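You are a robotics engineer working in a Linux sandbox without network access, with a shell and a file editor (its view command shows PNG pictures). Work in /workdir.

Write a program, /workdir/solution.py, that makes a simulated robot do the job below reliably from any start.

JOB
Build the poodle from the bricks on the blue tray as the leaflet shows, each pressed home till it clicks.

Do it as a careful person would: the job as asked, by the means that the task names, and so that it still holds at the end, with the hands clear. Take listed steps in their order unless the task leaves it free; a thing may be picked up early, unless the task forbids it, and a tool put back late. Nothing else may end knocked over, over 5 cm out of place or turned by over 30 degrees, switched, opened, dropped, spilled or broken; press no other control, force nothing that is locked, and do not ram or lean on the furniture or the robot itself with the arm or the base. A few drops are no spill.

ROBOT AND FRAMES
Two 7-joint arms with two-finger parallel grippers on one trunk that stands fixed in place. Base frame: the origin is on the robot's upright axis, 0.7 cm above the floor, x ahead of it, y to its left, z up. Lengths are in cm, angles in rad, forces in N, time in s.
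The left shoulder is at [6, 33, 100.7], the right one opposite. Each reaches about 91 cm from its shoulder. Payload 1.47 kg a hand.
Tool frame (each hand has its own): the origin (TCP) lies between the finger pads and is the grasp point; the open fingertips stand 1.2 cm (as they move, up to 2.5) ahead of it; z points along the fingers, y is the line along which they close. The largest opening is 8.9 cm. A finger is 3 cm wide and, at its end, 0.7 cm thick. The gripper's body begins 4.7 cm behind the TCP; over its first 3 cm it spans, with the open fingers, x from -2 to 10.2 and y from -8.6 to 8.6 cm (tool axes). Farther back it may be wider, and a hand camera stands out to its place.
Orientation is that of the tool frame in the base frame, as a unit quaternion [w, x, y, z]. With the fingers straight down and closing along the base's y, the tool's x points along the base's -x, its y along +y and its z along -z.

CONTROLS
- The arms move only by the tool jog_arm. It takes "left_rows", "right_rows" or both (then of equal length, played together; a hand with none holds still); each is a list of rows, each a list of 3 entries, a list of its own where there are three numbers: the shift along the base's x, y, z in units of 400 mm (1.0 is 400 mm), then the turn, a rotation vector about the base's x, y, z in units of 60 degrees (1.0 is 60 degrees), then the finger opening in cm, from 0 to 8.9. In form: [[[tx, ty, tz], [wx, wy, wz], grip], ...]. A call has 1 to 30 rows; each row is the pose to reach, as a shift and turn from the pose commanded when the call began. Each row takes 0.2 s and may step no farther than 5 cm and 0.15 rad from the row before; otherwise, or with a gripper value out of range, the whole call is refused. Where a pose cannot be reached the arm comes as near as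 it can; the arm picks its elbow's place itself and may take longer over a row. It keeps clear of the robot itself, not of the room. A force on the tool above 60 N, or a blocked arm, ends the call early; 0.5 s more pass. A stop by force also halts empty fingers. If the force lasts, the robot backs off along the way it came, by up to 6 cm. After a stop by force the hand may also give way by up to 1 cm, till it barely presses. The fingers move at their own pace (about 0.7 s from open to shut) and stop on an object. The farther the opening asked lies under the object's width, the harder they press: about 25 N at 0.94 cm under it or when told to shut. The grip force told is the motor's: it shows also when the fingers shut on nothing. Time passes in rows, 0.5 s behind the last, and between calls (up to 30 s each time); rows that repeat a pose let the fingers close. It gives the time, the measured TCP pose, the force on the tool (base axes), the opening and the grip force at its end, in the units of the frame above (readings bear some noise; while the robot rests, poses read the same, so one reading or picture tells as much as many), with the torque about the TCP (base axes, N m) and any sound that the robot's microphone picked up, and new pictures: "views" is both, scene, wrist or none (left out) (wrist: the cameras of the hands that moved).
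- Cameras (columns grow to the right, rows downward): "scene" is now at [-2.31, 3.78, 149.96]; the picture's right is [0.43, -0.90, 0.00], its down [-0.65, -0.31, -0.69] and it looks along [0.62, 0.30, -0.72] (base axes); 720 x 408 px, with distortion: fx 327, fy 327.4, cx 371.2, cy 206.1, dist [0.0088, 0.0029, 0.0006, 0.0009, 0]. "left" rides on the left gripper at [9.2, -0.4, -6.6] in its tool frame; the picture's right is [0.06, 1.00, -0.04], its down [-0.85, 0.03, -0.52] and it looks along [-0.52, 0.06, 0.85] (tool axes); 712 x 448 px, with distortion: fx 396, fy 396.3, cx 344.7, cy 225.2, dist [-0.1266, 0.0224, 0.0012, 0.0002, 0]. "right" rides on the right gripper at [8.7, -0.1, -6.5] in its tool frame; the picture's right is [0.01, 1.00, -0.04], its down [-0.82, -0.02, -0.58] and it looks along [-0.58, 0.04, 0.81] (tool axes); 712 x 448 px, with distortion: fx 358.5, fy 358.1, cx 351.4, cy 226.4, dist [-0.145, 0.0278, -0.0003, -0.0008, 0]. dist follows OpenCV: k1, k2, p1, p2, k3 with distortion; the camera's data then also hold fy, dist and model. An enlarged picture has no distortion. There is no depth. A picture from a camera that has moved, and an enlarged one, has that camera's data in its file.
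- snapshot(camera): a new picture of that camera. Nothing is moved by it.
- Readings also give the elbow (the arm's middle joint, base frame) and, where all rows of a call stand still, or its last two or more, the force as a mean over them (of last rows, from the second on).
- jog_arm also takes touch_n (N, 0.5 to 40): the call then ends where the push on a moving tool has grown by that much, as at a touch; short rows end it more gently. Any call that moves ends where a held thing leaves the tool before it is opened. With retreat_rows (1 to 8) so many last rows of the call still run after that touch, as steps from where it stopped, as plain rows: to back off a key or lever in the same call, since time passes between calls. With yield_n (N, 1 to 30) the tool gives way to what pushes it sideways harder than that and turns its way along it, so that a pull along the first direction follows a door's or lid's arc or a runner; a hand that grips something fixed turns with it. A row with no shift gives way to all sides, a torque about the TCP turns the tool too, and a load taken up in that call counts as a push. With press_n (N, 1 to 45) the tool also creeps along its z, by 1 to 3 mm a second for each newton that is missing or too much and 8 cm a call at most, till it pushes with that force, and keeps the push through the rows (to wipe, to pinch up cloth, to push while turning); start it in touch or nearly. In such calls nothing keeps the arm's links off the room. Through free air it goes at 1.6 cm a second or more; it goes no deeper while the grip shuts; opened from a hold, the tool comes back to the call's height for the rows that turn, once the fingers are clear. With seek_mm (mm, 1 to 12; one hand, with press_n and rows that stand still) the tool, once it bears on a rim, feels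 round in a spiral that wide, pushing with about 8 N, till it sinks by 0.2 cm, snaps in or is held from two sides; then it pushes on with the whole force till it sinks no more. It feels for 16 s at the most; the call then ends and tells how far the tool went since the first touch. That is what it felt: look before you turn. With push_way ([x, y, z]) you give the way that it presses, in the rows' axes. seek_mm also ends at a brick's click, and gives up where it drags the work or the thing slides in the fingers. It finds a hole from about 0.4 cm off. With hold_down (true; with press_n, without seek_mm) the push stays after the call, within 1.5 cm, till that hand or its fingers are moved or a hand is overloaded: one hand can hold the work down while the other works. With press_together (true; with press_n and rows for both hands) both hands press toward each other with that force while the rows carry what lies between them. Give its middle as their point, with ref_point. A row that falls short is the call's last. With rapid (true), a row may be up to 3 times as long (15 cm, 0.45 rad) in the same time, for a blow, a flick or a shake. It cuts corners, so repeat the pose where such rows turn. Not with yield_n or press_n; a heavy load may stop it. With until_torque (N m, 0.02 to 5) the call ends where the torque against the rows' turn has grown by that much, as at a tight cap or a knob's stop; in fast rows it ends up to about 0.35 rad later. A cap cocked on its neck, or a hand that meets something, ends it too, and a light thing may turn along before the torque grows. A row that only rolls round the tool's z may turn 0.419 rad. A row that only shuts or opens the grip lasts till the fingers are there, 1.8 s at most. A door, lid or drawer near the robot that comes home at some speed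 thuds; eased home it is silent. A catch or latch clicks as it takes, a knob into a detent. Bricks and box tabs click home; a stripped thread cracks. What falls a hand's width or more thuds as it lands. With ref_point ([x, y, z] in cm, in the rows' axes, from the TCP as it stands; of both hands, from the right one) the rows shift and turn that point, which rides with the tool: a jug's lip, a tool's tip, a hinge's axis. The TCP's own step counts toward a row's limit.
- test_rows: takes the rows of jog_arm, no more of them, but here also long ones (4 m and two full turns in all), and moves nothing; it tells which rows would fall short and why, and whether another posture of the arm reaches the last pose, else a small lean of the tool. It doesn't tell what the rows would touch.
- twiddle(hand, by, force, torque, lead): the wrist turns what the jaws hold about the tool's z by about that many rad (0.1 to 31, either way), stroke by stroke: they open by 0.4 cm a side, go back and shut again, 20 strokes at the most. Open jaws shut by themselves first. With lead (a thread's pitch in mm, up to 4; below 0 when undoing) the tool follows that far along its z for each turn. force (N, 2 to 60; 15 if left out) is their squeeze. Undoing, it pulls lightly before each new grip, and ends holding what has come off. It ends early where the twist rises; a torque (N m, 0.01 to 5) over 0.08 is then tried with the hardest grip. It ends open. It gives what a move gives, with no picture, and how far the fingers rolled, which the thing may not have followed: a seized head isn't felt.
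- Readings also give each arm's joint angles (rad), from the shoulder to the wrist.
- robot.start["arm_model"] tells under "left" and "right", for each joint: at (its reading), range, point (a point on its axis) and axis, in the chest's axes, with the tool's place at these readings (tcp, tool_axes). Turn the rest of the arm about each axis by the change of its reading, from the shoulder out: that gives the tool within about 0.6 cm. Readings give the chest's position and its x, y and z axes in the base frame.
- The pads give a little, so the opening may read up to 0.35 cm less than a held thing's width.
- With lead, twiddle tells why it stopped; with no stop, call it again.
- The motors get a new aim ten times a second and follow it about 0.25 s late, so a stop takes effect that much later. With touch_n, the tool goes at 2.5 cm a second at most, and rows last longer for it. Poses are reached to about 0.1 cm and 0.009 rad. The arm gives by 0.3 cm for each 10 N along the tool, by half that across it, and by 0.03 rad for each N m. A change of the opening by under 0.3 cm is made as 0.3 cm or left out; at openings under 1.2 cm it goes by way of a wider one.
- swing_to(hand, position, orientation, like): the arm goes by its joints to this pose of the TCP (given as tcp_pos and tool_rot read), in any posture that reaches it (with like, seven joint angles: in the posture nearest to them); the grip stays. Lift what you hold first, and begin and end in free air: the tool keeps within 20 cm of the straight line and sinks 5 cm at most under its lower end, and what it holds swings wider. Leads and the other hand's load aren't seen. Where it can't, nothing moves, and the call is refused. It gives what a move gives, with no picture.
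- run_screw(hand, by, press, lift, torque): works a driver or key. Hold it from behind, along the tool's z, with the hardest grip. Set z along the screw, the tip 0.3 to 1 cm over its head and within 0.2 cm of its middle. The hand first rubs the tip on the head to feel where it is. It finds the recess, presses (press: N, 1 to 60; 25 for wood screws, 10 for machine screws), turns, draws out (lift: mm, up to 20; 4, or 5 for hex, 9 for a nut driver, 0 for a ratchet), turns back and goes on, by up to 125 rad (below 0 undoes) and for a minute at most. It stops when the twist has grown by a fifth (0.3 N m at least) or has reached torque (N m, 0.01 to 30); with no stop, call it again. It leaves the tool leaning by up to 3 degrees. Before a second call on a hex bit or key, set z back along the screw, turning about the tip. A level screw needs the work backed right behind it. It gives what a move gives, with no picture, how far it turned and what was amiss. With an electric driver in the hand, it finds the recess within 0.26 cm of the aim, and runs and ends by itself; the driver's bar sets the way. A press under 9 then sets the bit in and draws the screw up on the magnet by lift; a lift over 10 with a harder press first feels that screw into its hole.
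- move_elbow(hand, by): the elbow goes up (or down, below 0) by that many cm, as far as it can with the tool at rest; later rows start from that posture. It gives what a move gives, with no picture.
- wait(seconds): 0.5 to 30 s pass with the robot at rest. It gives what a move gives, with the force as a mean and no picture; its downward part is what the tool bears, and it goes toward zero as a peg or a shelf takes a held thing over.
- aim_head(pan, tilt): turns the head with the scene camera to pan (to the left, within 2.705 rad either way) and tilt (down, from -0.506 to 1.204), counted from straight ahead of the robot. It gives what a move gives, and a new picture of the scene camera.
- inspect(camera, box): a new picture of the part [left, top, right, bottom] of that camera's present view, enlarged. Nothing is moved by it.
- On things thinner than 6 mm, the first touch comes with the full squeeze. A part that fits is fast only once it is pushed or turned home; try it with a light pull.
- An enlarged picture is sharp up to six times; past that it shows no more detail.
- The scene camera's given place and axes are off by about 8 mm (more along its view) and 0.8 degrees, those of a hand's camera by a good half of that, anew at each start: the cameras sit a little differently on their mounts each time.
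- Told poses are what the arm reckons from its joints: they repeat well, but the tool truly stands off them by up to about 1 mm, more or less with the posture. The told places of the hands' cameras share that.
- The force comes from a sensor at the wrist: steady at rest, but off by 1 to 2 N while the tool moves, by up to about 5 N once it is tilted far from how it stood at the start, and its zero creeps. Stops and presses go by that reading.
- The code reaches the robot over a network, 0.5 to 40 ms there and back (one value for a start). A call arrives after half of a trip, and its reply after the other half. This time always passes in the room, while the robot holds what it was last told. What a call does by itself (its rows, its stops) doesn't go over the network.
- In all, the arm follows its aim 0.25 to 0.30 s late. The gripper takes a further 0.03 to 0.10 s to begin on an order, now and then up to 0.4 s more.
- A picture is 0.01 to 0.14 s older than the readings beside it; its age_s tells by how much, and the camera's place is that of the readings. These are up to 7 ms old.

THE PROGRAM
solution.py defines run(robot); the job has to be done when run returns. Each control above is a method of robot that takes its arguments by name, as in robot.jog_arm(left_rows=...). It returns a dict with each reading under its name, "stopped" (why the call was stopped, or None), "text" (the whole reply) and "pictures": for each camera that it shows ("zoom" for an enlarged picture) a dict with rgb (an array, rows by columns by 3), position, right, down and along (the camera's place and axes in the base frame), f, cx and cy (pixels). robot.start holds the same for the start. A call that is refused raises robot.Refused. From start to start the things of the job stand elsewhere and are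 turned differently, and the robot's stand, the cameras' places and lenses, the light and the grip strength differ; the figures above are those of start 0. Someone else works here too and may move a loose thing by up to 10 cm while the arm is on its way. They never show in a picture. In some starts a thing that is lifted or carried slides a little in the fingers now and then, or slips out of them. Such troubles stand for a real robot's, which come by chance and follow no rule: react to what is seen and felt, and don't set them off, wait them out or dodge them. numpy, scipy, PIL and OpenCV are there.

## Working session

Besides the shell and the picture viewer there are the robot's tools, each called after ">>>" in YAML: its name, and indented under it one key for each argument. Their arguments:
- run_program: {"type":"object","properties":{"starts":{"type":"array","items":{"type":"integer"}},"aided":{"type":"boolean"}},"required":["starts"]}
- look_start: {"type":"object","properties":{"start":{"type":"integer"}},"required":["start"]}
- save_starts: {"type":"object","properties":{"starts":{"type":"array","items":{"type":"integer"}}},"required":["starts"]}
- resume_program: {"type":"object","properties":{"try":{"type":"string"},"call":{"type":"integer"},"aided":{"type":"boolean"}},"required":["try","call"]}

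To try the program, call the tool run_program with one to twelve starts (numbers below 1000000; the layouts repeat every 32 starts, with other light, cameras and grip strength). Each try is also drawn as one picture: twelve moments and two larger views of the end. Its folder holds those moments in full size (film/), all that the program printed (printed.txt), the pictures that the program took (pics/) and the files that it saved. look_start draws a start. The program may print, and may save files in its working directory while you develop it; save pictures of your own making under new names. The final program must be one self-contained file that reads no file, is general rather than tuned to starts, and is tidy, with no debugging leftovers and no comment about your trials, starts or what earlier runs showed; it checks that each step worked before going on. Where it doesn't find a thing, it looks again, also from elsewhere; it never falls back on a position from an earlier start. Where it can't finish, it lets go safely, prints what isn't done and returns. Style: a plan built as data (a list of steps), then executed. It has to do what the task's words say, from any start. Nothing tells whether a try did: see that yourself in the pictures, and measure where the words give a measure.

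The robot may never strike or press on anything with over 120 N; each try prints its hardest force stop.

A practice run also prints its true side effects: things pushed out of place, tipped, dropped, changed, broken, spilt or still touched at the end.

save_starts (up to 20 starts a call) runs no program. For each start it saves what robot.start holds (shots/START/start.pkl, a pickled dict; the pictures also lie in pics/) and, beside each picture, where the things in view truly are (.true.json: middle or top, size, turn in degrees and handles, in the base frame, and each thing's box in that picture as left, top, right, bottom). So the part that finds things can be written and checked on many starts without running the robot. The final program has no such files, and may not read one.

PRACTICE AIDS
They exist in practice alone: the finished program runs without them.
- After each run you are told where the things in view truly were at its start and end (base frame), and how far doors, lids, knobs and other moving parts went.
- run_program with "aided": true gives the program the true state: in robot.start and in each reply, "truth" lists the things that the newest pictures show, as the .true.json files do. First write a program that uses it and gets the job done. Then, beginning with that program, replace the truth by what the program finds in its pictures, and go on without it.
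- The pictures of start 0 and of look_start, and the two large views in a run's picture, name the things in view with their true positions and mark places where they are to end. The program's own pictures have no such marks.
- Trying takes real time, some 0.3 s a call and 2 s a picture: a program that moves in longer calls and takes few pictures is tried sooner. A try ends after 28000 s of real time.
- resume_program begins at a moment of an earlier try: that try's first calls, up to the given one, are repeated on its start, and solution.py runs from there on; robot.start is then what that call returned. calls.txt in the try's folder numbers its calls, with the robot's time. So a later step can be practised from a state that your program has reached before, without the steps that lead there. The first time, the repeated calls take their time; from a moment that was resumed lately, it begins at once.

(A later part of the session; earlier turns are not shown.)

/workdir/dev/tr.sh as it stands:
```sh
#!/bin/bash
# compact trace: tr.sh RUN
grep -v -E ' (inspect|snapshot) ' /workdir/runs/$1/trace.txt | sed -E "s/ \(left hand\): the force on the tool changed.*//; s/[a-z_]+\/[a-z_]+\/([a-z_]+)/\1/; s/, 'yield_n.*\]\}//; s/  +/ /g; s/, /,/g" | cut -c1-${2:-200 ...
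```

```bash
cd /workdir; cat dev/p1_vision.py
```

```text
"""Builds the brick poodle of the leaflet on the green base plate, with the left hand and its camera.

Lengths are in cm. A pose is a 4x4 matrix; a piece's frame lies in the middle of its underside,
with x along its length and z through its studs.
"""
from collections import Counter
from copy import copy
from dataclasses import dataclass, replace
from itertools import product

import cv2
import numpy as np
from scipy.optimize import least_squares
from scipy.spatial.transform import Rotation


class Trouble(Exception):
    """Something did not go as planned."""


# ---------------------------------------------------------------- the pieces

PITCH, BRICK, PLATE = 1.6, 1.92, 0.64
STUD_HEIGHT, STUD_OUTER, STUD_INNER = 0.43, 0.464, 0.29
EDGE_INSET, BEVEL, WALL = 0.017, 0.03, 0.3
TRAY_RIM_WIDTH, TRAY_RIM_HEIGHT = 1.0, 0.8
SQUARE = np.array([[1, 1], [-1, 1], [-1, -1], [1, -1]])
RING = np.array([[np.cos(angle), np.sin(angle)] for angle in np.arange(24) * np.pi / 12])


@dataclass(frozen=True)
class Kind:
    name: str
    colour: str
    columns: int
    rows: int
    height: float
    round: bool = False
    smooth: bool = False

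    @property
    def half(self):
        return np.array([self.columns, self.rows]) * PITCH / 2 - EDGE_INSET

    @property
    def top(self):
        return self.height + (0 if self.smooth else STUD_HEIGHT)

    @property
    def symmetry(self):
        return np.pi / 2 if self.columns == self.rows else np.pi

    @property
    def studs(self):
        grid = np.mgrid[:self.columns, :self.rows].reshape(2, -1).T
        return np.zeros((0, 2)) if self.smooth else (grid - grid.mean(0)) * PITCH

    @property
    def hull(self):
        """Points that span the piece with its studs."""
        rim = self.half * (RING if self.round else SQUARE)
        tops = [at_height(stud + STUD_OUTER * RING[::3], self.top) for stud in self.studs]
        return np.vstack([at_height(rim, 0), at_height(rim, self.height), *tops])


BASE = Kind("green base plate", "green", 10, 4, PLATE)
ROUND = Kind("white round brick", "white", 2, 2, BRICK, round=True)
PINK_2X2 = Kind("pink 2x2 brick", "pink", 2, 2, BRICK)
PINK_2X3 = Kind("pink 2x3 brick", "pink", 3, 2, BRICK)
PINK_2X6 = Kind("pink 2x6 brick", "pink", 6, 2, BRICK)
WHITE_2X3 = Kind("white 2x3 brick", "white", 3, 2, BRICK)
TEAL_2X2 = Kind("teal 2x2 plate", "teal", 2, 2, PLATE)
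TILE = Kind("black 1x2 tile", "black", 2, 1, PLATE, smooth=True)

# ---------------------------------------------------------------- geometry


def pose(position=(0, 0, 0), yaw=0.0, turn=None):
    result = np.eye(4)
    result[:3, :3] = Rotation.from_rotvec([0, 0, yaw] if turn is None else turn).as_matrix()
    result[:3, 3] = position
    return result


inverse = np.linalg.inv


def apply(frame, points):
    return np.asarray(points, float) @ frame[:3, :3].T + frame[:3, 3]


def turn_of(frame):
    return Rotation.from_matrix(frame[:3, :3]).as_rotvec()


def yaw_of(frame):
    return np.arctan2(frame[1, 0], frame[0, 0])


def wrap(angle, period=2 * np.pi):
    return (angle + period / 2) % period - period / 2


def raised(frame, height):
    return pose((0, 0, height)) @ frame


def at_height(xy, z):
    xy = np.asarray(xy, float)
    return np.concatenate([xy, np.full(xy.shape[:-1] + (1,), z)], -1)


@dataclass
class Solid:
    """An upright box or cylinder in its own frame."""
    frame: np.ndarray
    half: np.ndarray
    low: float
    high: float
    round: bool = False

    def corners(self, margin=0.0):
        x, y = self.half + margin
        return apply(self.frame, list(product((-x, x), (-y, y), (self.low, self.high))))

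    def distance(self, points):
        local = apply(inverse(self.frame), points)
        up = np.maximum(self.low - local[..., 2], local[..., 2] - self.high)[..., None]
        side = np.abs(local[..., :2]) - self.half
        if self.round:
            side = np.linalg.norm(local[..., :2], axis=-1, keepdims=True) - self.half[0]
        gaps = np.concatenate([side, up], -1)
        return np.linalg.norm(np.maximum(gaps, 0), axis=-1) + np.minimum(gaps.max(-1), 0)

    def hides(self, points, eye, margin):
        """Which of the points lie behind this solid, grown by the margin, as seen from the eye."""
        start = apply(inverse(self.frame), points)
        way = apply(inverse(self.frame), eye) - start + 1e-9
        a = (np.r_[-self.half, self.low] - margin - start) / way
        b = (np.r_[self.half, self.high] + margin - start) / way
        enter, leave = np.minimum(a, b).max(1), np.maximum(a, b).min(1)
        if self.round:
            speed = (way[:, :2] ** 2).sum(1)
            middle = -(start[:, :2] * way[:, :2]).sum(1) / speed
            spread = middle ** 2 - ((start[:, :2] ** 2).sum(1) - (self.half[0] + margin) ** 2) / speed
            spread = np.sqrt(np.maximum(spread, 0))
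            enter, leave = np.maximum(enter, middle - spread), np.minimum(leave, middle + spread)
        return np.maximum(enter, 0) < np.minimum(leave, 1)


@dataclass(eq=False)
class Piece:
    kind: Kind
    frame: np.ndarray

    @property
    def position(self):
        return self.frame[:3, 3]

    @property
    def middle(self):
        return apply(self.frame, (0, 0, self.kind.top / 2))

    @property
    def hull(self):
        return apply(self.frame, self.kind.hull)

    @property
    def tilt(self):
        return np.arccos(np.clip(self.frame[2, 2], -1, 1))

    def moved(self, frame):
        return Piece(self.kind, frame @ self.frame)

    def bounds(self):
        return Solid(self.frame, self.kind.half, 0, self.kind.top, self.kind.round)

    def solids(self):
        kind = self.kind
        studs = [Solid(self.frame @ pose((x, y, 0)), np.full(2, STUD_OUTER), kind.height, kind.top, True)
                 for x, y in kind.studs]
        return [Solid(self.frame, kind.half, 0, kind.height, kind.round)] + studs

    def edges(self, eye):
        """Rows of: a point on an edge, the edge's direction, and which side is lighter (0: either)."""
        kind, rows = self.kind, []

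        def circle(centre, radius, z, count, lighter):
            for angle in np.linspace(0, 2 * np.pi, count, endpoint=False):
                c, s = np.cos(angle), np.sin(angle)
                rows.append([centre[0] + radius * c, centre[1] + radius * s, z, -s, c, 0, lighter])

        def line(a, b):
            length = np.linalg.norm(b - a)
            for t in np.linspace(0.15, length - 0.15, int(length / 0.2)):
                rows.append([*(a + (b - a) * t / length), *((b - a) / length), 0])

        for stud in kind.studs:
            circle(stud, STUD_INNER, kind.top, 16, 1)
            circle(stud, STUD_OUTER, kind.top, 20, -1)
        for half, z in ((kind.half, BEVEL), (kind.half, kind.height), (kind.half - WALL, 0)):
            if kind.round:
                circle((0, 0), half[0], z, 48, 0)
            for i in range(0 if kind.round else 4):
                line(at_height(half * SQUARE[i - 1], z), at_height(half * SQUARE[i], z))
        uprights = SQUARE
        if kind.round:
            x, y, _ = apply(inverse(self.frame), eye)
            angles = np.arctan2(y, x) + np.array([1, -1]) * np.arccos(min(kind.half[0] / np.hypot(x, y), 1))
            uprights = np.c_[np.cos(angles), np.sin(angles)]
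        for corner in kind.half * uprights:
            line(at_height(corner, 0), at_height(corner, kind.height))
        rows = np.array(rows)
        return np.c_[apply(self.frame, rows[:, :3]), rows[:, 3:6] @ self.frame[:3, :3].T, rows[:, 6]]


# ---------------------------------------------------------------- pictures

OVEREXPOSED = np.log(245 + 10)


def told_camera_pose(picture):
    frame = pose(picture["position"])
    frame[:3, :3] = Rotation.from_matrix(np.c_[picture["right"], picture["down"], picture["along"]]).as_matrix()
    return frame


class View:
    """A picture, its camera and the solids in its way; the correction is the camera's true pose in its told one."""

    def __init__(self, picture, correction, blockers=()):
        self.blockers = list(blockers)
        self.told = told_camera_pose(picture)
        self.frame = self.told @ correction
        self.focal = np.array([picture["f"], picture.get("fy", picture["f"])])
        self.centre = np.array([picture["cx"], picture["cy"]])
        self.distortion = np.array(picture.get("dist", np.zeros(5)), float)
        self.log = np.log(np.asarray(picture["rgb"], np.float32) + 10)
        self.size = np.array(self.log.shape[1::-1])

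    @property
    def eye(self):
        return self.frame[:3, 3]

    def project(self, points):
        local = apply(inverse(self.frame), points)
        x, y = np.moveaxis(local[..., :2] / np.maximum(local[..., 2:], 0.1), -1, 0)
        k1, k2, p1, p2, k3 = self.distortion
        r2 = np.minimum(x * x + y * y, 3)
        radial = 1 + r2 * (k1 + r2 * (k2 + r2 * k3))
        bent = np.stack([x * radial + 2 * p1 * x * y + p2 * (r2 + 2 * x * x),
                         y * radial + p1 * (r2 + 2 * y * y) + 2 * p2 * x * y], -1)
        return bent * self.focal + self.centre

    def shows(self, pixels, border=0):
        return ((pixels >= border) & (pixels <= self.size - 1 - border)).all(-1)

    def scale_at(self, point):
        return self.focal[0] / max(apply(inverse(self.frame), point)[2], 1)

    def sample(self, pixels, blur):
        image = cv2.GaussianBlur(self.log, (0, 0), blur)
        pixels = np.clip(pixels, -5, 5000).astype(np.float32)
        return cv2.remap(image, pixels, None, cv2.INTER_LINEAR, borderMode=cv2.BORDER_REPLICATE)

    def flatten(self, plane, half, step):
        """The picture laid onto the plane's xy: log colours, where they are valid, and each cell's xy."""
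        xy = np.stack(np.meshgrid(*(np.arange(-h, h, step) for h in half)), -1)
        pixels = self.project(apply(plane, at_height(xy, 0)))
        blur = max(0.5, 0.4 * step * self.scale_at(plane[:3, 3]))
        return self.sample(pixels, blur), self.shows(pixels), xy


def find_studs(view, plane, half, least=0.3):
    """Stud tops in the plane, light rings round dark holes: their xy, strength and log colour."""
    step = 0.05
    flat, valid, xy = view.flatten(plane, half, step)
    grey = cv2.GaussianBlur(np.log(np.exp(flat).sum(2)), (0, 0), 0.7)
    slope = np.stack(np.gradient(grey)[::-1], -1) * valid[..., None]
    slope /= np.linalg.norm(slope, axis=-1, keepdims=True) + 0.025
    offsets = np.stack(np.meshgrid(*[np.arange(-13, 14) * step] * 2), -1)
    radius = np.linalg.norm(offsets, axis=-1) + 1e-9

    def band(middle):
        weights = np.exp(-0.5 * ((radius - middle) / 0.035) ** 2)
        return weights / weights.sum()

    kernel = (0.6 * band(STUD_INNER) - 0.4 * band(STUD_OUTER)) / radius
    strength = sum(cv2.filter2D(slope[..., i], -1, kernel * offsets[..., i]) for i in range(2))
    trust, disc = 1.001 - (flat.max(2, keepdims=True) > OVEREXPOSED), 1.0 * (radius < STUD_OUTER)
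    colour = cv2.filter2D(flat * trust, -1, disc) / cv2.filter2D(trust, -1, disc)[..., None]
    peaks = (strength > least) & (strength == cv2.dilate(strength, np.ones((21, 21), np.uint8)))
    return xy[peaks], strength[peaks], colour[peaks]


@dataclass
class Fit:
    """A pose, the share of its edges that the pictures bear out, and how many edge points were judged."""
    frame: np.ndarray
    support: float
    edges: int = 0

    @property
    def score(self):
        """Edges that were found count for the fit, and those that were not count against it."""
        return (self.support - 0.45) * self.edges


def visible_edges(view, pieces, frame):
    eye = apply(inverse(frame), view.eye)
    edges = np.vstack([piece.edges(eye) for piece in pieces])
    edges = edges[view.shows(view.project(apply(frame, edges[:, :3])), 8)]
    for solid in view.blockers:
        edges = edges[~solid.hides(apply(frame, edges[:, :3]), view.eye, 0.08)]
    for solid in (solid for piece in pieces for solid in piece.solids()):
        edges = edges[~solid.hides(edges[:, :3], eye, -0.01)]
    return edges


def match_edges(view, edges, frame, reach):
    """Searches across each edge: its pixel, its normal, how far off the picture's edge is, and how clear."""
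    pixels = view.project(apply(frame, edges[:, :3]))
    along = view.project(apply(frame, edges[:, :3] + 0.01 * edges[:, 3:6])) - pixels
    normals = np.c_[-along[:, 1], along[:, 0]] / (np.linalg.norm(along, axis=1, keepdims=True) + 1e-9)
    scale = view.scale_at(apply(frame, edges[:, :3].mean(0)))
    span = max(reach * scale, 2.5)
    offsets = np.arange(-np.ceil(span) - 1, np.ceil(span) + 1.1, 0.5)
    blur = max(0.8, 0.012 * scale)
    profiles = np.exp(view.sample(pixels[:, None] + offsets[:, None] * normals[:, None], blur))
    slope = (profiles[:, 4:] - profiles[:, :-4]) / profiles.mean((1, 2), keepdims=True)
    offsets, lighter = offsets[2:-2], edges[:, 6:]
    strength = np.where(lighter == 0, np.sqrt((slope ** 2).mean(2)), lighter * slope.mean(2))
    inner = strength[:, 1:-1]
    peaks = inner * (inner >= strength[:, :-2]) * (inner >= strength[:, 2:])
    best = np.argmax(peaks * np.exp(-(offsets[1:-1] / span) ** 2), 1)
    index = np.arange(len(edges))
    before, peak, after = (strength[index, best + i] for i in range(3))
    shift = offsets[best + 1] + 0.25 * np.clip((after - before) / np.maximum(2 * peak - before - after, 1e-6), -1, 1)
    clarity = np.clip((peaks[index, best] - 0.015) / 0.05, 0, 1)
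    return pixels, normals, shift, clarity, scale


def fit_pose(views, pieces, guess, freedom, reaches=(0.16, 0.1, 0.06, 0.04, 0.04)):
    """Moves the guessed frame of a group of pieces till their edges lie on those in the pictures.

    The freedom tells how far the guess may be off: three shifts and three turns, in its own axes.
    """
    change, freedom = np.zeros(6), np.array(freedom, float)

    def changed(by):
        return guess @ pose(by[:3], turn=by[3:])

    def equations(view, reach):
        edges = visible_edges(view, pieces, changed(change))
        if len(edges) < 15:
            return np.zeros((0, 10))
        pixels, normals, shift, clarity, scale = match_edges(view, edges, changed(change), reach)
        nudged = [view.project(apply(changed(change + 1e-4 * axis), edges[:, :3])) for axis in np.eye(6)]
        jacobian = (((np.array(nudged) - pixels) * normals).sum(2) / 1e-4).T
        return np.c_[jacobian, shift, clarity, np.full(len(edges), scale), view.sample(pixels[None], 2)[0].min(1)]

    for reach in reaches:
        rows = np.vstack([equations(view, reach) for view in views])
        if not len(rows):
            return Fit(guess, 0)
        jacobian, (shift, clarity, scale, light), step = rows[:, :6], rows[:, 6:].T, np.zeros(6)
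        for _ in range(4):
            misfit = (shift - jacobian @ step) / np.maximum(0.35 * reach * scale, 0.6)
            weights = clarity / (1 + misfit ** 2) ** 2 / np.maximum(0.02 * scale, 0.8) ** 2
            step = np.linalg.solve(jacobian.T * weights @ jacobian + np.diag(freedom ** -2),
                                   jacobian.T * weights @ shift - change / freedom ** 2)
        change += step
    agrees = (np.abs(shift - jacobian @ step) < np.maximum(0.02 * scale, 1.0)) & (clarity > 0.1)
    judged = max((agrees | (light < OVEREXPOSED)).sum(), len(rows) // 3)
    return Fit(changed(change), agrees.sum() / judged, judged)


def stud_patterns(kind, xy, strength):
    """All ways to lay the piece's studs on those found, best first: (mean strength, pose, studs used)."""
    gaps = xy[None] - xy[:, None]
    first, second = np.nonzero(np.abs(np.linalg.norm(gaps, axis=2) - PITCH) < 0.2)
    found, model = xy @ [1, 1j], kind.studs @ [1, 1j]
    patterns = {}
    for a, b in zip(found[first], found[second]):
        for anchor in model:
            distances = np.abs((a + (model - anchor) * (b - a) / abs(b - a))[:, None] - found)
            hit = distances.min(1) < 0.35
            used = distances.argmin(1)[hit]
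            key = (*np.flatnonzero(hit), *used)
            if len(used) > 1 and key not in patterns:
                angle = np.angle(np.vdot(model[hit] - model[hit].mean(), found[used] - found[used].mean()))
                centre = found[used].mean() - np.exp(1j * angle) * model[hit].mean()
                patterns[key] = strength[used].sum() / len(model), pose((centre.real, centre.imag, 0), angle), used
    return sorted(patterns.values(), key=lambda pattern: -pattern[0])


def snap_to_studs(view, piece, reach=0.8):
    """The piece's frame, slid in its own plane onto the nearest studs in the picture."""
    kind = piece.kind
    xy, strength, _ = find_studs(view, piece.frame @ pose((0, 0, kind.top)), kind.half + reach + 0.5, 0.4)
    found, model = xy @ [1, 1j], kind.studs @ [1, 1j]
    best_score, best = 0, np.eye(4)
    for angle in np.linspace(-0.4, 0.4, 5) / kind.half[0]:
        gaps = found[:, None] - model * np.exp(1j * angle)
        for shift in gaps[np.abs(gaps) < reach]:
            used, hit = np.nonzero(np.abs(gaps - shift) < 0.3)
            if len(used) > 1 and strength[used].sum() > best_score:
                turn = np.angle(np.vdot(model[hit] - model[hit].mean(), found[used] - found[used].mean()))
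                centre = found[used].mean() - np.exp(1j * turn) * model[hit].mean()
                best_score, best = strength[used].sum(), pose((centre.real, centre.imag, 0), turn)
    return piece.frame @ best
```

```bash
cd /workdir; cat dev/p2_find.py dev/p3_hand.py
```

```text
# ---------------------------------------------------------------- finding things

# log(red / green) and log(blue / green), less those of the tray in the same picture
TINTS = {"blue": (0, 0), "white": (0.21, -0.25), "pink": (0.6, -0.04), "teal": (-0.45, -0.23),
         "green": (-0.33, -0.64)}
ON_TRAY = (0.5, 0.5, 0.08, 0.005, 0.005, 0.2)
ANYHOW = (1, 1, 1, 0.1, 0.1, 0.2)


def tint_of(log_colours):
    return log_colours[..., [0, 2]] - log_colours[..., 1:2]


def colour_names(log_colours, tray_colour):
    gaps = tint_of(log_colours - tray_colour)[..., None, :] - np.array(list(TINTS.values()))
    return np.array(list(TINTS))[np.linalg.norm(gaps, axis=-1).argmin(-1)]


def rectangles(mask, xy, speck=3):
    """For each patch of the mask, largest first: the pose (x along its length) and half sizes of its outline."""
    mask = cv2.morphologyEx(mask.astype(np.uint8), cv2.MORPH_OPEN, np.ones((speck, speck), np.uint8))
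    count, labels, stats, _ = cv2.connectedComponentsWithStats(cv2.dilate(mask, np.ones((3, 3), np.uint8)))
    found = []
    for label in sorted(range(1, count), key=lambda i: -stats[i, cv2.CC_STAT_AREA])[:12]:
        centre, size, degrees = cv2.minAreaRect(xy[(labels == label) & (mask > 0)].astype(np.float32))
        found.append((pose((*centre, 0), np.radians(degrees + 90 * (size[1] > size[0]))), np.sort(size)[::-1] / 2))
    return found


def facing(frame, yaw):
    """The frame, turned half round if that brings it nearer to the yaw."""
    return frame @ pose(yaw=np.pi * (abs(wrap(yaw_of(frame) - yaw)) > np.pi / 2))


def find_tray_and_plate(view, height):
    """The outlines (frame, half sizes) of the blue tray and the green plate, were they at that height."""
    plane = pose(at_height(view.eye[:2] + 30 * view.frame[:2, 2], height))
    flat, valid, xy = view.flatten(plane, (36, 50), 0.2)
    flat = cv2.GaussianBlur(flat, (0, 0), 1)
    blueness = flat[..., 2] - flat[..., 0]
    blue = valid & (blueness > np.percentile(blueness[valid], [25, 90]).mean())
    for tray, tray_half in rectangles(blue, xy, 7)[:1]:
        inside = valid & (Solid(tray, tray_half, -1, 1).distance(at_height(xy, 0)) < 0)
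        green = inside & (colour_names(flat, np.median(flat[inside & blue], 0)) == "green")
        for plate, half in rectangles(green, xy):
            if 4 < half[0] < 14 and 1.8 < half[0] / half[1] < 3.3:
                return [(facing(plane @ frame, -np.pi / 2), size) for frame, size in ((tray, tray_half), (plate, half))]
    raise Trouble("the blue tray with the green base plate is not in sight")


def rescaled(frame, eye, factor):
    """The frame moved along its line of sight to that many times its distance."""
    return pose((frame[:3, 3] - eye) * (factor - 1)) @ frame


def measure_bare_plate(view, guess):
    """The base plate's pose from a rough guess; the spacing of its studs tells its distance."""
    tops = raised(guess, BASE.top)
    xy, _, _ = find_studs(view, tops, BASE.half + 1, 0.4)
    gaps = np.linalg.norm(xy[None] - xy[:, None], axis=2)
    gaps = gaps[np.abs(gaps - PITCH) < 0.3]
    if len(gaps) > 20:
        guess = raised(rescaled(tops, view.eye, PITCH / gaps.mean()), -BASE.top)
    return fit_model(view, [Piece(BASE, np.eye(4))], guess, ANYHOW)


def fit_model(view, pieces, guess, freedom):
    """The pose of the base plate with what is built on it; it fits nearly as well a stud to either side."""
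    studded = [piece for piece in pieces if not piece.kind.smooth]
    guesses = [guess] + [snap_to_studs(view, piece.moved(guess)) @ inverse(piece.frame)
                         for piece in {studded[0], studded[-1]}]
    fit = best_of(fit_pose([view], pieces, frame, freedom) for frame in guesses)
    for _ in range(6):
        rival = best_of(fit_pose([view], pieces, fit.frame @ pose((x * PITCH, y * PITCH, 0)), freedom, (0.04,))
                        for x, y in ((1, 0), (-1, 0), (0, 1), (0, -1)))
        if rival.score < fit.score + 0.01 * fit.edges:
            break
        fit = fit_pose([view], pieces, rival.frame, freedom)
    return fit


def best_of(fits):
    return max(fits, key=lambda fit: fit.score)


def measure(view, piece, freedom):
    """The pose of a single piece that lies about where it is expected."""
    alone = [Piece(piece.kind, np.eye(4))]
    if piece.kind.smooth:
        return fit_pose([view], alone, piece.frame, freedom, (0.3, 0.2, 0.1, 0.06, 0.04, 0.04))
    return fit_pose([view], alone, snap_to_studs(view, piece), freedom)


def corners(piece, margin):
    return piece.bounds().corners(margin)


def offset_between(piece, frame):
    """How far a corner of the piece would move at most, were it put at that frame."""
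    return np.linalg.norm(corners(piece, 0) - corners(Piece(piece.kind, frame), 0), axis=1).max()


def in_plain_sight(view, points):
    hidden = any(solid.hides(points, view.eye, 0.1).any() for solid in view.blockers)
    return view.shows(view.project(points)).all() and not hidden


def find_loose_pieces(view, tray, area, half):
    """The pieces that stand on the tray within the area, a frame on its floor with these half sizes."""
    flat, valid, xy = view.flatten(raised(area, PLATE / 2), half, 0.08)
    floor = apply(area, at_height(xy, 0))
    valid &= tray.distance(floor) < 0
    tray_colour = np.median(flat[valid], 0)
    found = []

    def keep(kind, fit):
        outline = apply(fit.frame, at_height((kind.half + 0.7) * SQUARE, kind.top))
        searched = (np.abs(apply(inverse(area), outline)[:, :2]) < half - 0.5).all()
        if fit.support > 0.55 and searched and in_plain_sight(view, outline):
            found.append(Piece(kind, fit.frame))

    for kinds in ((PINK_2X6, PINK_2X3, PINK_2X2, WHITE_2X3, ROUND), (TEAL_2X2,)):
        studs, strength, colours = find_studs(view, raised(area, kinds[0].top), half, 0.33)
        names = colour_names(colours, tray_colour)
        for kind in kinds:
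            pool = np.flatnonzero(names == kind.colour)
            for score, frame, used in stud_patterns(kind, studs[pool], strength[pool]):
                complete = len(used) >= 0.9 * len(kind.studs) and (names[pool[used]] == kind.colour).all()
                if complete and score > 0.4:
                    keep(kind, fit_pose([view], [Piece(kind, np.eye(4))], area @ frame, ON_TRAY))
                    names[pool[used]] = "taken"
    flat = cv2.GaussianBlur(flat, (0, 0), 1)
    dark = valid & (colour_names(flat, tray_colour) == "white") & ((flat - tray_colour)[..., 2] < -0.4)
    for frame, size in rectangles(dark, xy, 5):
        if np.abs(size - TILE.half - 0.1).max() < 0.45:
            keep(TILE, measure(view, Piece(TILE, area @ frame), ON_TRAY))
    return found


# ---------------------------------------------------------------- finding a piece that has fallen


class Outline:
    """What a view says about a stray piece's outline: +1 where its colour shows, -1 where not, 0 where unknown."""
    SHRINK = 2

    def __init__(self, view, kind, tray, known):
        self.view = copy(view)
        self.view.blockers = view.blockers + [piece.bounds() for piece in known if piece.kind != BASE]
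        image = cv2.GaussianBlur(view.log, (0, 0), 1)[::self.SHRINK, ::self.SHRINK]
        self.votes = np.zeros(image.shape[:2], np.float32)
        usable = self.cover(tray.corners()) & ~self.cover(*(solid.corners(0.5) for solid in view.blockers))
        tray_colour = np.median(image[usable] if usable.any() else image[0], 0)
        names = colour_names(image, tray_colour)
        match = (names == kind.colour) | ((names == "white") & (image.max(2) > OVEREXPOSED))
        if kind.colour == "black":
            match = (image - tray_colour)[..., 2] < np.select([names == "white", names == "blue"], [-0.2, -0.8], -9)
        alike = self.cover(*(corners(piece, 0.2) for piece in known
                             if piece.kind.colour == kind.colour.replace("black", "white")))
        hiding = self.cover(*(corners(piece, 0.1) for piece in known if piece.kind != BASE))
        self.votes[usable & match & ~alike] = 1
        self.votes[usable & ~match & ~hiding] = -1

    def cover(self, *bodies):
        """The pixels behind convex bodies, each given by its corners."""
        mask = np.zeros(self.votes.shape, np.uint8)
        for points in bodies:
            pixels = np.clip(self.view.project(points) / self.SHRINK, -2000, 2000)
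            cv2.fillConvexPoly(mask, cv2.convexHull(np.int32(16 * pixels)), 1, shift=4)
        return mask > 0

    def votes_near(self, points, radius):
        blur = radius * self.view.scale_at(points.mean((0, 1))) / self.SHRINK
        pixels = np.float32(self.view.project(points) / self.SHRINK)
        return cv2.remap(cv2.GaussianBlur(self.votes, (0, 0), min(blur, 12)), pixels, None, cv2.INTER_LINEAR)


def likeliest_place(outlines, kind, tray):
    """The lowest point over the tray on which the views agree best, and the sum of their votes for it."""
    xy = np.stack(np.meshgrid(*(np.arange(-h, h, 0.4) for h in tray.half)), -1)
    points = np.vstack([apply(tray.frame, at_height(xy, z)) for z in np.arange(0.4, 15, 0.6)])
    votes = sum(outline.votes_near(points, kind.half[1] / 2) for outline in outlines)
    best = np.argmax(votes - 0.02 * points[..., 2])
    return points.reshape(-1, 3)[best], votes.flat[best]


def fit_fallen_piece(outlines, kind, place):
    """The pose of a piece that lies near the place on any of its faces: first by outline, then by edges."""
    middle, hull = pose((0, 0, -kind.top / 2)), kind.hull
    views, alone = [outline.view for outline in outlines], [Piece(kind, np.eye(4))]

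    def votes(frame):
        return sum(outline.votes[outline.cover(apply(frame @ middle, hull))].sum() for outline in outlines)

    def climb(frame, steps, axes):
        best = votes(frame)
        for step, axis, way in product(steps, np.eye(6)[:axes], (-1, 1)):
            moved = frame @ pose(way * step * axis[:3], turn=0.5 * way * step * axis[3:])
            best, frame = max((best, frame), (votes(moved), moved), key=lambda option: option[0])
        return frame

    frames = []
    for face in ((0, 0, 0), (np.pi, 0, 0), (np.pi / 2, 0, 0), (0, np.pi / 2, 0)):
        yaws = np.arange(0, 2 * np.pi if np.pi / 2 in face else kind.symmetry, np.pi / 8)
        rough = sorted((climb(pose(place, yaw) @ pose(turn=face), (0.8, 0.8, 0.4, 0.2), 3) for yaw in yaws), key=votes)
        frames += rough[-2:] + [climb(frame, (0.4, 0.3, 0.3, 0.2, 0.2, 0.1, 0.1, 0.05), 6) for frame in rough[-4:]]
    most = max(map(votes, frames))
    fits = [fit_pose(views, alone, frame @ middle, ANYHOW, (0.3, 0.2, 0.16, 0.1, 0.06, 0.04))
            for frame in frames if votes(frame) >= min(0.8 * most, most)]
    shares = np.array([votes(fit.frame @ inverse(middle)) for fit in fits]) / max(most, 1)
    return best_of(fit for fit, share in zip(fits, shares) if share > shares.max() - 0.12)


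# ---------------------------------------------------------------- the hand

FINGERS_DOWN = pose(turn=(0, np.pi, 0))
SHOULDER = np.array([6.0, 33.0, 100.7])
WRIST_MIDDLE = -2.6
ELBOW_INWARD = [-1.15, -0.8, 0.6, 1.85, 0.45, 2.0, 2.5]
ARM_REACH, WRIST_BACK, WRIST_ASIDE = 63.6, 24.7, 7.6
MOST_ELBOW_BEND, LEAST_WRIST_BEND = 2.75, 0.55
ARM_BEND = 0.01
WIDE_OPEN = 8.9


def fingertip(opening):
    """How far the fingertips stand ahead of the TCP; they swing on a link as they close."""
    return np.sqrt(5.5 ** 2 - (opening / 2 - 0.9) ** 2) - 3.0


def finger_solids(tool, opening):
    tip, solids = fingertip(opening), []
    for side in (-1, 1):
        for thickness, end in ((0.7, tip), (1.15, tip - 1.6)):
            middle = tool @ pose((0, side * (opening + thickness) / 2, 0))
            solids.append(Solid(middle, np.array([1.55, thickness / 2]), -4.7, end))
    return solids


def finger_points(opening):
    """Points on the fingers, in the tool frame."""
    tip = fingertip(opening)
    return np.array([[x, side * (opening / 2 + out), tip - up] for x in np.linspace(-1.5, 1.5, 7) for side in (-1, 1)
                     for out, up in ((0, 0), (0.7, 0), (0.7, 0.9), (0, 1.6), (1.1, 1.6), (1.3, 3))])


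def body_points(opening):
    """Points on the gripper's links, camera, housing and wrist, in the tool frame."""
    links = [[x, side * (4.3 + opening / 2), z] for x in (-2, 2) for side in (-1, 1) for z in (-4.5, -8)]
    camera = [[x, y, z] for x in (5, 8.5, 12) for y in np.linspace(-4.5, 4.5, 5) for z in (-4.5, -11)]
    wrist = [[x, y, z] for x, y in 5.5 * RING[::2] for z in (-11, -28)]
    return np.array(links + camera + wrist)


def tool_pose(position, heading, lean=(0, 0, 0)):
    """Fingers down; at heading 0 the camera is on the robot's side of them."""
    return pose(position, turn=lean) @ pose(yaw=heading) @ FINGERS_DOWN


def drawn_back(tool, distance):
    return tool @ pose((0, 0, -distance))


def lean_of(tool):
    axis = np.cross([0, 0, -1], tool[:3, 2])
    return axis / np.sinc(np.arccos(np.clip(-tool[2, 2], -1, 1)) / np.pi)


def bearing(position):
    return np.arctan2(position[1] - SHOULDER[1], position[0] - SHOULDER[0])


def twist_of(tool):
    """How far the last wrist joint stands from its middle."""
    return wrap(yaw_of(pose(turn=-lean_of(tool)) @ tool @ FINGERS_DOWN) - bearing(tool[:3, 3]) - WRIST_MIDDLE)


def heading_of(tool):
    """The tool's heading, unwrapped to the turn that the wrist can make."""
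    return bearing(tool[:3, 3]) + WRIST_MIDDLE + twist_of(tool)


def overreach(tool):
    """By how much the wrist would lie beyond the arm's easy reach."""
    out = apply(tool, (0, 0, -WRIST_BACK)) - SHOULDER
    along = out @ tool[:3, 2]
    return np.hypot(np.sqrt(out @ out - along ** 2) - WRIST_ASIDE, along) - ARM_REACH


def within_reach(tool, pivot=None):
    """The pose, leaning toward the shoulder about the pivot as far as it must to be reached."""
    pivot = tool[:3, 3] if pivot is None else pivot
    axis = np.cross(pivot - SHOULDER, (0, 0, 1))
    nod = pose(pivot, turn=0.02 * axis / np.linalg.norm(axis)) @ pose(-pivot)
    for _ in range(30):
        if overreach(tool) < -1:
            break
        tool = nod @ tool
    return tool


def lookout(position, heading=0.0):
    """A pose there whose camera looks along the heading, as nearly as the wrist allows."""
    return within_reach(tool_pose(position, min(wrap(heading), bearing(position) + 0.2)))


class Chain:
    """The left arm's joints, from the robot's own model of them."""

    def __init__(self, start):
        model = start["arm_model"]["left"]
        self.chest = pose(start["chest position"])
        self.chest[:3, :3] = np.transpose(start["chest axes"])
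        self.rest, self.limits = np.array(model["at"]), np.array(model["range"])
        self.limits[3, 1], self.limits[5, 0] = MOST_ELBOW_BEND, LEAST_WRIST_BEND
        self.points, self.axes = np.array(model["point"]), np.array(model["axis"])
        self.tool = pose(model["tcp"])
        self.tool[:3, :3] = np.transpose(model["tool_axes"])

    def forward(self, angles):
        """The tool's pose, the elbow's position, and how the tool moves (m, rad) with each joint."""
        turns = Rotation.from_rotvec(self.axes * (angles - self.rest)[:, None]).as_matrix()
        frame, link, points, axes = self.chest, np.eye(4), [], []
        for turn, point, axis in zip(turns, self.points, self.axes):
            points.append(apply(frame, point))
            axes.append(frame[:3, :3] @ axis)
            link[:3, :3], link[:3, 3] = turn, point - turn @ point
            frame = frame @ link
        tool = frame @ self.tool
        return tool, points[3], np.c_[np.cross(axes, tool[:3, 3] - points) / 100, axes].T

    def follow(self, angles, goal):
        """The joints after a jog to a nearby pose, which changes them as little as it can."""
        for _ in range(2):
            tool, _, jacobian = self.forward(angles)
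            gap = np.r_[(goal - tool)[:3, 3] / 100, turn_of(goal @ inverse(tool))]
            angles = angles + jacobian.T @ np.linalg.solve(jacobian @ jacobian.T + 1e-4 * np.eye(6), gap)
        return angles

    def swivels(self, angles):
        """Postures with the same tool pose and the elbow higher or lower on its side."""
        tool, postures = self.forward(angles)[0], [angles]
        for up in (-1, 1):
            posture = angles
            for _ in range(8):
                idle = 0.15 * np.linalg.svd(self.forward(posture)[2])[2][-1]
                posture = max((self.follow(posture + way * idle, tool) for way in (-1, 1)),
                              key=lambda option: up * self.forward(option)[1][2])
                postures.append(posture)
        return postures

    def leeway(self, angles, poses):
        """The least margin along a jog: the elbow is to stay high and inward, and each joint within its limits."""
        margins = []
        for goal in poses:
            angles = self.follow(angles, goal)
            elbow = self.forward(angles)[1] - SHOULDER
            inward = np.cross(goal[:3, 3] - SHOULDER, (0, 0, 1))
            margins += [elbow @ inward / np.linalg.norm(inward) - 7, elbow[1] + 25, elbow[2] - 10,
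                        30 * (np.min([angles - self.limits[:, 0], self.limits[:, 1] - angles]) - 0.05)]
        return min(margins)


class Hand:
    """The left arm with its gripper and camera."""

    def __init__(self, robot):
        self.robot, self.reading = robot, robot.start
        self.chain = Chain(robot.start)
        self.commanded, self.samples = self.frame, 1
        self.sounds = Counter()
        self.grip = WIDE_OPEN
        self.correction = np.eye(4)
        self.lens = self.look()
        self.mount = inverse(self.frame) @ self.lens.told

    def call(self, control, **arguments):
        try:
            return getattr(self.robot, control)(**arguments)
        except self.robot.Refused as refusal:
            raise Trouble(f"{control} was refused: {refusal}") from refusal

    @property
    def frame(self):
        w, x, y, z = self.reading["left_tool_rot"]
        return pose(self.position, turn=Rotation.from_quat([x, y, z, w]).as_rotvec())

    @property
    def position(self):
        return np.array(self.reading["left_tcp_pos"], float)

    @property
    def opening(self):
        return self.reading["left_gripper_width"]

    @property
    def angles(self):
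        return np.array(self.reading["left_joint angles"])

    def note(self, reading, goal=None):
        """Keeps a reading. Each lies a little off the commanded pose, so that is averaged over free moves."""
        self.reading = reading
        self.sounds.update(sound for sound in ("click", "pop") if sound in str(reading.get("heard")))
        if goal is None or reading["stopped"] or np.linalg.norm(self.position - goal[:3, 3]) > 0.2:
            self.commanded, self.samples = self.frame, 1
        else:
            self.samples = min(self.samples + 1, 8)
            miss = inverse(goal) @ self.frame
            self.commanded = goal @ pose(miss[:3, 3] / self.samples, turn=turn_of(miss) / self.samples)

    def path(self, goals, stride=4.0):
        """Poses, a row apart, from where the tool is through the goals."""
        knots = [np.r_[tool[:3, 3], heading_of(tool), lean_of(tool)] for tool in [self.commanded, *goals]]
        poses = []
        for a, b in zip(knots, knots[1:]):
            count = int(max(np.linalg.norm((b - a)[:3]) / stride, np.linalg.norm((b - a)[3:]) / 0.13)) + 1
            poses += [tool_pose(knot[:3], knot[3], knot[4:]) for knot in np.linspace(a, b, count + 1)[1:]]
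        return poses

    def move(self, *goals, grip=None, stride=4.0, rest=0, **options):
        """Goes through the goals, or stays without any; tells why it was stopped, if it was."""
        self.grip = self.grip if grip is None else min(grip, WIDE_OPEN)
        poses = self.path(goals, stride) or [self.commanded]
        poses += poses[-1:] * rest
        for part in np.array_split(np.array(poses), len(poses) // 24 + 1):
            rows = [[((goal - self.commanded)[:3, 3] / 40).tolist(),
                     (turn_of(goal @ inverse(self.commanded)) * 3 / np.pi).tolist(), float(self.grip)] for goal in part]
            self.note(self.call("jog_arm", left_rows=rows, **options),
                      part[-1] if goals and "press_n" not in options else None)
            if self.reading["stopped"]:
                break
        return self.reading["stopped"]

    def glide(self, *goals, **options):
        """A move that is to meet nothing."""
        stopped = self.move(*goals, **options)
        if stopped:
            raise Trouble(stopped)

    def push_down(self, force, rest=3):
        """Presses with that force; the arm bends outward under the load, which the rows make up for."""
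        bend = ARM_BEND * (force - self.reading["left_wrist_force"][2])
        goal = pose(-bend * pose(yaw=bearing(self.position))[:3, 0]) @ self.commanded
        self.move(goal, stride=abs(bend) / 2.5 + 0.001, rest=rest, press_n=force, yield_n=1.5, push_way=[0, 0, -1])

    def ease_off(self):
        self.push_down(2, rest=2)

    def tuck_in_elbow(self):
        tool = lookout(self.position)
        x, y, z, w = Rotation.from_matrix(tool[:3, :3]).as_quat().tolist()
        self.note(self.call("swing_to", hand="left", position=tool[:3, 3].tolist(), orientation=[w, x, y, z],
                            like=ELBOW_INWARD))

    def mind_elbow(self, poses):
        """Raises or lowers the elbow if it would stray on the way through these poses."""
        chain, angles = self.chain, self.angles
        if chain.leeway(angles, poses) < 0:
            best = max(chain.swivels(angles), key=lambda posture: chain.leeway(posture, poses))
            rise = chain.forward(best)[1][2] - chain.forward(angles)[1][2]
            say('elbow', chain.leeway(angles, poses), chain.leeway(best, poses), chain.forward(best)[1])  #DBG
            if abs(rise) > 0.5:
                self.note(self.call("move_elbow", hand="left", by=float(rise)))

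    def look(self, points=None, blockers=()):
        """A picture from the hand's camera, enlarged to the given points if there are any."""
        if points is None:
            return View(self.call("snapshot", camera="left")["pictures"]["left"], self.correction)
        self.lens.frame = self.frame @ self.mount @ self.correction
        pixels = self.lens.project(points)
        low = np.clip(pixels.min(0), 0, self.lens.size - 60)
        high = np.clip(pixels.max(0), low + 60, self.lens.size)
        reply = self.call("inspect", camera="left", box=[*low.tolist(), *high.tolist()])
        view = View(reply["pictures"]["zoom"], self.correction, blockers)
        view.blockers += finger_solids(self.frame_in(view), self.opening)
        return view

    def frame_in(self, view):
        """The tool's pose at the moment of a picture."""
        return view.told @ inverse(self.mount)


def park_right_hand(robot):
    """Moves the right hand aside if it stands where the left one is to work."""
    shift = np.array([0, min(-36 - robot.start["right_tcp_pos"][1], 0), 0])
    if shift.any():
        rise = np.array([0, 0, max(121 - robot.start["right_tcp_pos"][2], 0)])
        shifts = np.r_[np.linspace(0, rise, 6), np.linspace(rise, rise + shift, 16)]
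        robot.jog_arm(right_rows=[[(row / 40).tolist(), [0, 0, 0], WIDE_OPEN] for row in shifts])
```

```bash
cd /workdir; dev/tr.sh 018_start68 170 | awk '/===== body/,/===== tail/' | cut -c1-170 | head -120
```

```text
 # ===== body
108 138.8 glide d=[17.46,0.13,3.3] g=6.0 p [70.6,25.91,104.59] F [-0.4,0.1,0.2] w 5.95 
 # scan [('pink 2x6 brick',[71.7,25.9,90.6])]
 # grasp [0.0,0.0,-3.26,0.0,0.0,0.0] cost 0.102 twist 2.131 over -2.416
110 140.6 glide d=[1.12,-0.09,-8.66] g=4.1 p [71.71,25.81,95.92] F [-0.2,-0.1,0.2] w 4.03 
 # above [0.05,0.06,0.02,0.1,-0.1,-0.1] 0.929
112 142.7 close_on {'touch_n': 3} d=[0.0,0.01,-2.05] g=4.1 p [71.73,25.81,93.83] F [-0.2,-0.1,0.4] w 4.03 
 # stopped short by -0.055
113 143.7 close_on d=[0.0,0.0,0.0] g=0.0 p [71.72,25.79,93.93] F [-0.2,-0.1,0.4] w 3.17 
114 144.5 glide d=[0.0,0.06,2.0] g=0.0 p [71.75,25.92,95.81] F [-0.1,-0.1,-0.2] w 3.17 
115 147.3 glide d=[-18.58,3.05,6.72] g=0.0 p [53.08,28.96,102.59] F [0.0,0.0,0.2] w 3.17 
 # held [-0.81,-0.04,-3.34,-0.1,2.3,0.0] change [-0.79,-0.04,-0.03,-0.0,2.5,0.3] 0.324
 # TROUBLE the piece does not sit in the fingers as it should
118 149.1 empty_hand d=[0.0,0.0,0.0] g=0.0 p [53.12,28.95,102.58] F [0.0,0.1,0.1] w 3.17 
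 # set down [62.5,27.177,93.904] lean [0.002,-0.001,0.0] twist 1.112 tilt 0.0 0.02 0.0
119 152.5 glide d=[9.38,-1.77,-5.68] g=0.0 p [62.56,27.16,96.93] F [-0.3,-0.1,0.2] w 0.0 ['stopped in row 8 (left hand): the held thing left the tool; the commanded pose 
 # TROUBLE stopped in row 8 (left hand): the held thing left the tool; the commanded pose is now the measured one
121 154.2 empty_hand d=[0.0,0.0,0.0] g=0.0 p [62.56,27.16,96.93] F [-0.2,0.0,0.1] w 0.0 
122 155.2 let_go d=[0.0,0.0,0.0] g=0.9 p [62.56,27.16,96.93] F [-0.2,0.0,0.2] w 1.01 
123 156.2 let_go d=[-0.01,0.0,5.0] g=0.9 p [62.51,27.22,102.0] F [-0.1,-0.2,0.1] w 1.01 
124 159.4 glide d=[-14.47,0.25,21.62] g=8.9 p [48.06,27.38,123.55] F [-0.1,-0.3,0.1] w 8.83 
 # model [53.21,27.4,90.61,0.2,-0.1,-91.4] change [-0.01,0.06,0.01,0.0,-0.0,0.0] 0.948
 # ===== body
127 161.9 glide d=[1.3,-8.75,-4.97] g=8.9 p [49.36,18.65,118.54] F [-0.3,-0.3,0.2] w 8.83 
 # scan [('pink 2x6 brick',[62.3,27.3,90.6])]
129 164.2 glide d=[15.94,-0.32,0.02] g=8.9 p [65.32,18.36,118.61] F [-0.5,0.1,0.2] w 8.83 
 # scan [('teal 2x2 plate',[69.9,10.7,90.6])]
131 166.7 glide d=[0.35,17.6,-0.0] g=8.9 p [65.65,35.98,118.65] F [-0.6,-0.2,0.1] w 8.83 
 # scan [('pink 2x3 brick',[69.5,39.8,90.6]),('white 2x3 brick',[71.9,48.4,90.6])]
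133 169.0 glide d=[-15.94,0.32,-0.01] g=8.9 p [49.72,36.28,118.58] F [0.0,-0.2,0.3] w 8.83 
 # scan [('pink 2x6 brick',[62.3,27.3,90.6]),('white round brick',[55.4,49.8,90.6]),('white round brick',[61.7,48.0,90.6]),('black 1x2 tile',[49.7,48.2,90.6])]
135 173.2 glide d=[12.55,-8.98,-14.03] g=6.0 p [62.24,27.28,104.49] F [-0.1,-0.1,0.2] w 5.95 
 # scan [('pink 2x6 brick',[62.2,27.3,90.6])]
 # grasp [0.0,0.0,-3.26,0.0,0.0,0.0] cost 0.002 twist 1.121 over -11.595
137 174.9 glide d=[-0.08,-0.02,-8.64] g=4.1 p [62.18,27.3,95.87] F [-0.2,0.1,0.4] w 4.03 
 # above [-0.01,0.01,0.0,-0.1,-0.1,-0.0] 0.967
139 177.1 close_on {'touch_n': 3} d=[0.0,-0.0,-2.04] g=4.1 p [62.17,27.3,93.84] F [-0.2,-0.1,0.5] w 4.03 
 # stopped short by -0.028
140 178.3 close_on d=[0.0,0.0,0.0] g=0.0 p [62.17,27.3,93.86] F [-0.4,0.0,0.6] w 3.17 
141 179.1 glide d=[0.01,-0.03,2.06] g=0.0 p [62.19,27.22,95.97] F [-0.1,-0.4,0.0] w 3.17 
142 180.9 glide d=[-8.97,1.76,6.6] g=0.0 p [53.18,28.99,102.51] F [-0.1,-0.3,0.1] w 3.17 
 # held [0.06,-0.01,-3.25,-0.1,0.0,0.0] change [0.04,-0.02,-0.0,-0.2,-0.1,0.3] 0.937
 # model [53.19,27.43,90.58,0.3,-0.2,-91.4] change [-0.03,-0.02,-0.03,0.1,0.0,0.1] 0.973
145 184.1 glide {'touch_n': 4} d=[-0.02,0.07,-3.52] g=0.0 p [53.22,29.02,99.02] F [-0.2,-0.2,0.1] w 3.17 
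 # held [0.06,-0.01,-3.25,-0.1,0.0,0.1] change [0.0,0.0,-0.0,0.1,-0.0,0.0] 0.945
147 186.3 press_on {'touch_n': 3} d=[-0.0,0.01,-1.0] g=0.0 p [53.21,29.05,98.7] F [-0.2,-0.1,-0.2] w 3.17 ["stopped in row 8
 # touch [0.018,-0.022,0.382]
148 188.1 push_down {'press_n': 15 d=[-0.15,0.01,0.0] g=0.0 p [53.21,29.09,98.57] F [0.7,0.0,14.6] w 3.17 
149 189.7 push_down {'press_n': 15 d=[-0.0,0.0,0.0] g=0.0 p [53.21,29.09,98.57] F [0.5,0.0,14.6] w 3.17 
150 191.3 push_down {'press_n': 2 d=[0.13,-0.01,0.0] g=0.0 p [53.22,29.08,98.58] F [0.1,-0.4,3.0] w 3.17 
 # pressed [0.028,0.008,0.262]
151 192.3 let_go d=[0.0,0.0,0.0] g=4.1 p [53.2,29.09,98.48] F [0.0,-0.1,0.4] w 4.03 
152 193.3 let_go d=[-0.07,-0.01,5.0] g=4.1 p [53.07,29.01,103.45] F [-0.1,-0.1,0.3] w 4.03 
 # model [53.2,27.46,90.61,0.1,0.0,-91.4] change [-0.03,0.01,0.02,-0.3,-0.1,-0.0] 0.952
 # seated [-0.01,0.01,0.24,1.0,0.2,0.0] 0.982 0.291
155 195.2 glide d=[0.13,0.01,-1.6] g=0.0 p [53.23,29.03,101.86] F [0.0,-0.2,0.3] w 0.0 
156 197.6 tamp {'touch_n': 3} d=[0.0,0.01,-2.5] g=0.0 p [53.21,29.02,100.13] F [-0.4,-0.5,1.1] w 0.0 ["stopped in row 10
157 199.8 push_down {'press_n': 44 d=[-0.43,0.04,0.0] g=0.0 p [53.24,29.08,99.82] F [0.8,-2.2,44.5] w 0.0 ['heard: click']
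 # tamped [0.006,0.028,-0.045] {'click': 1}
158 201.4 push_down {'press_n': 2 d=[0.42,-0.04,0.0] g=0.0 p [53.31,28.89,99.84] F [-0.3,0.5,2.9] w 0.0 
159 202.2 tamp d=[0.0,0.0,1.0] g=0.0 p [53.24,28.87,100.69] F [0.0,-0.1,0.3] w 0.0 
160 203.5 tamp d=[-0.03,-0.01,2.92] g=6.0 p [53.19,28.86,103.65] F [-0.1,-0.1,0.2] w 6.0 
 # model [53.15,27.26,90.59,0.1,0.1,-91.4] change [0.21,-0.04,-0.02,-0.1,0.1,-0.0] 0.962
 # seated [-0.01,-0.0,-0.0,0.0,-0.0,0.0] 0.991 0.015
 # ===== tail
```

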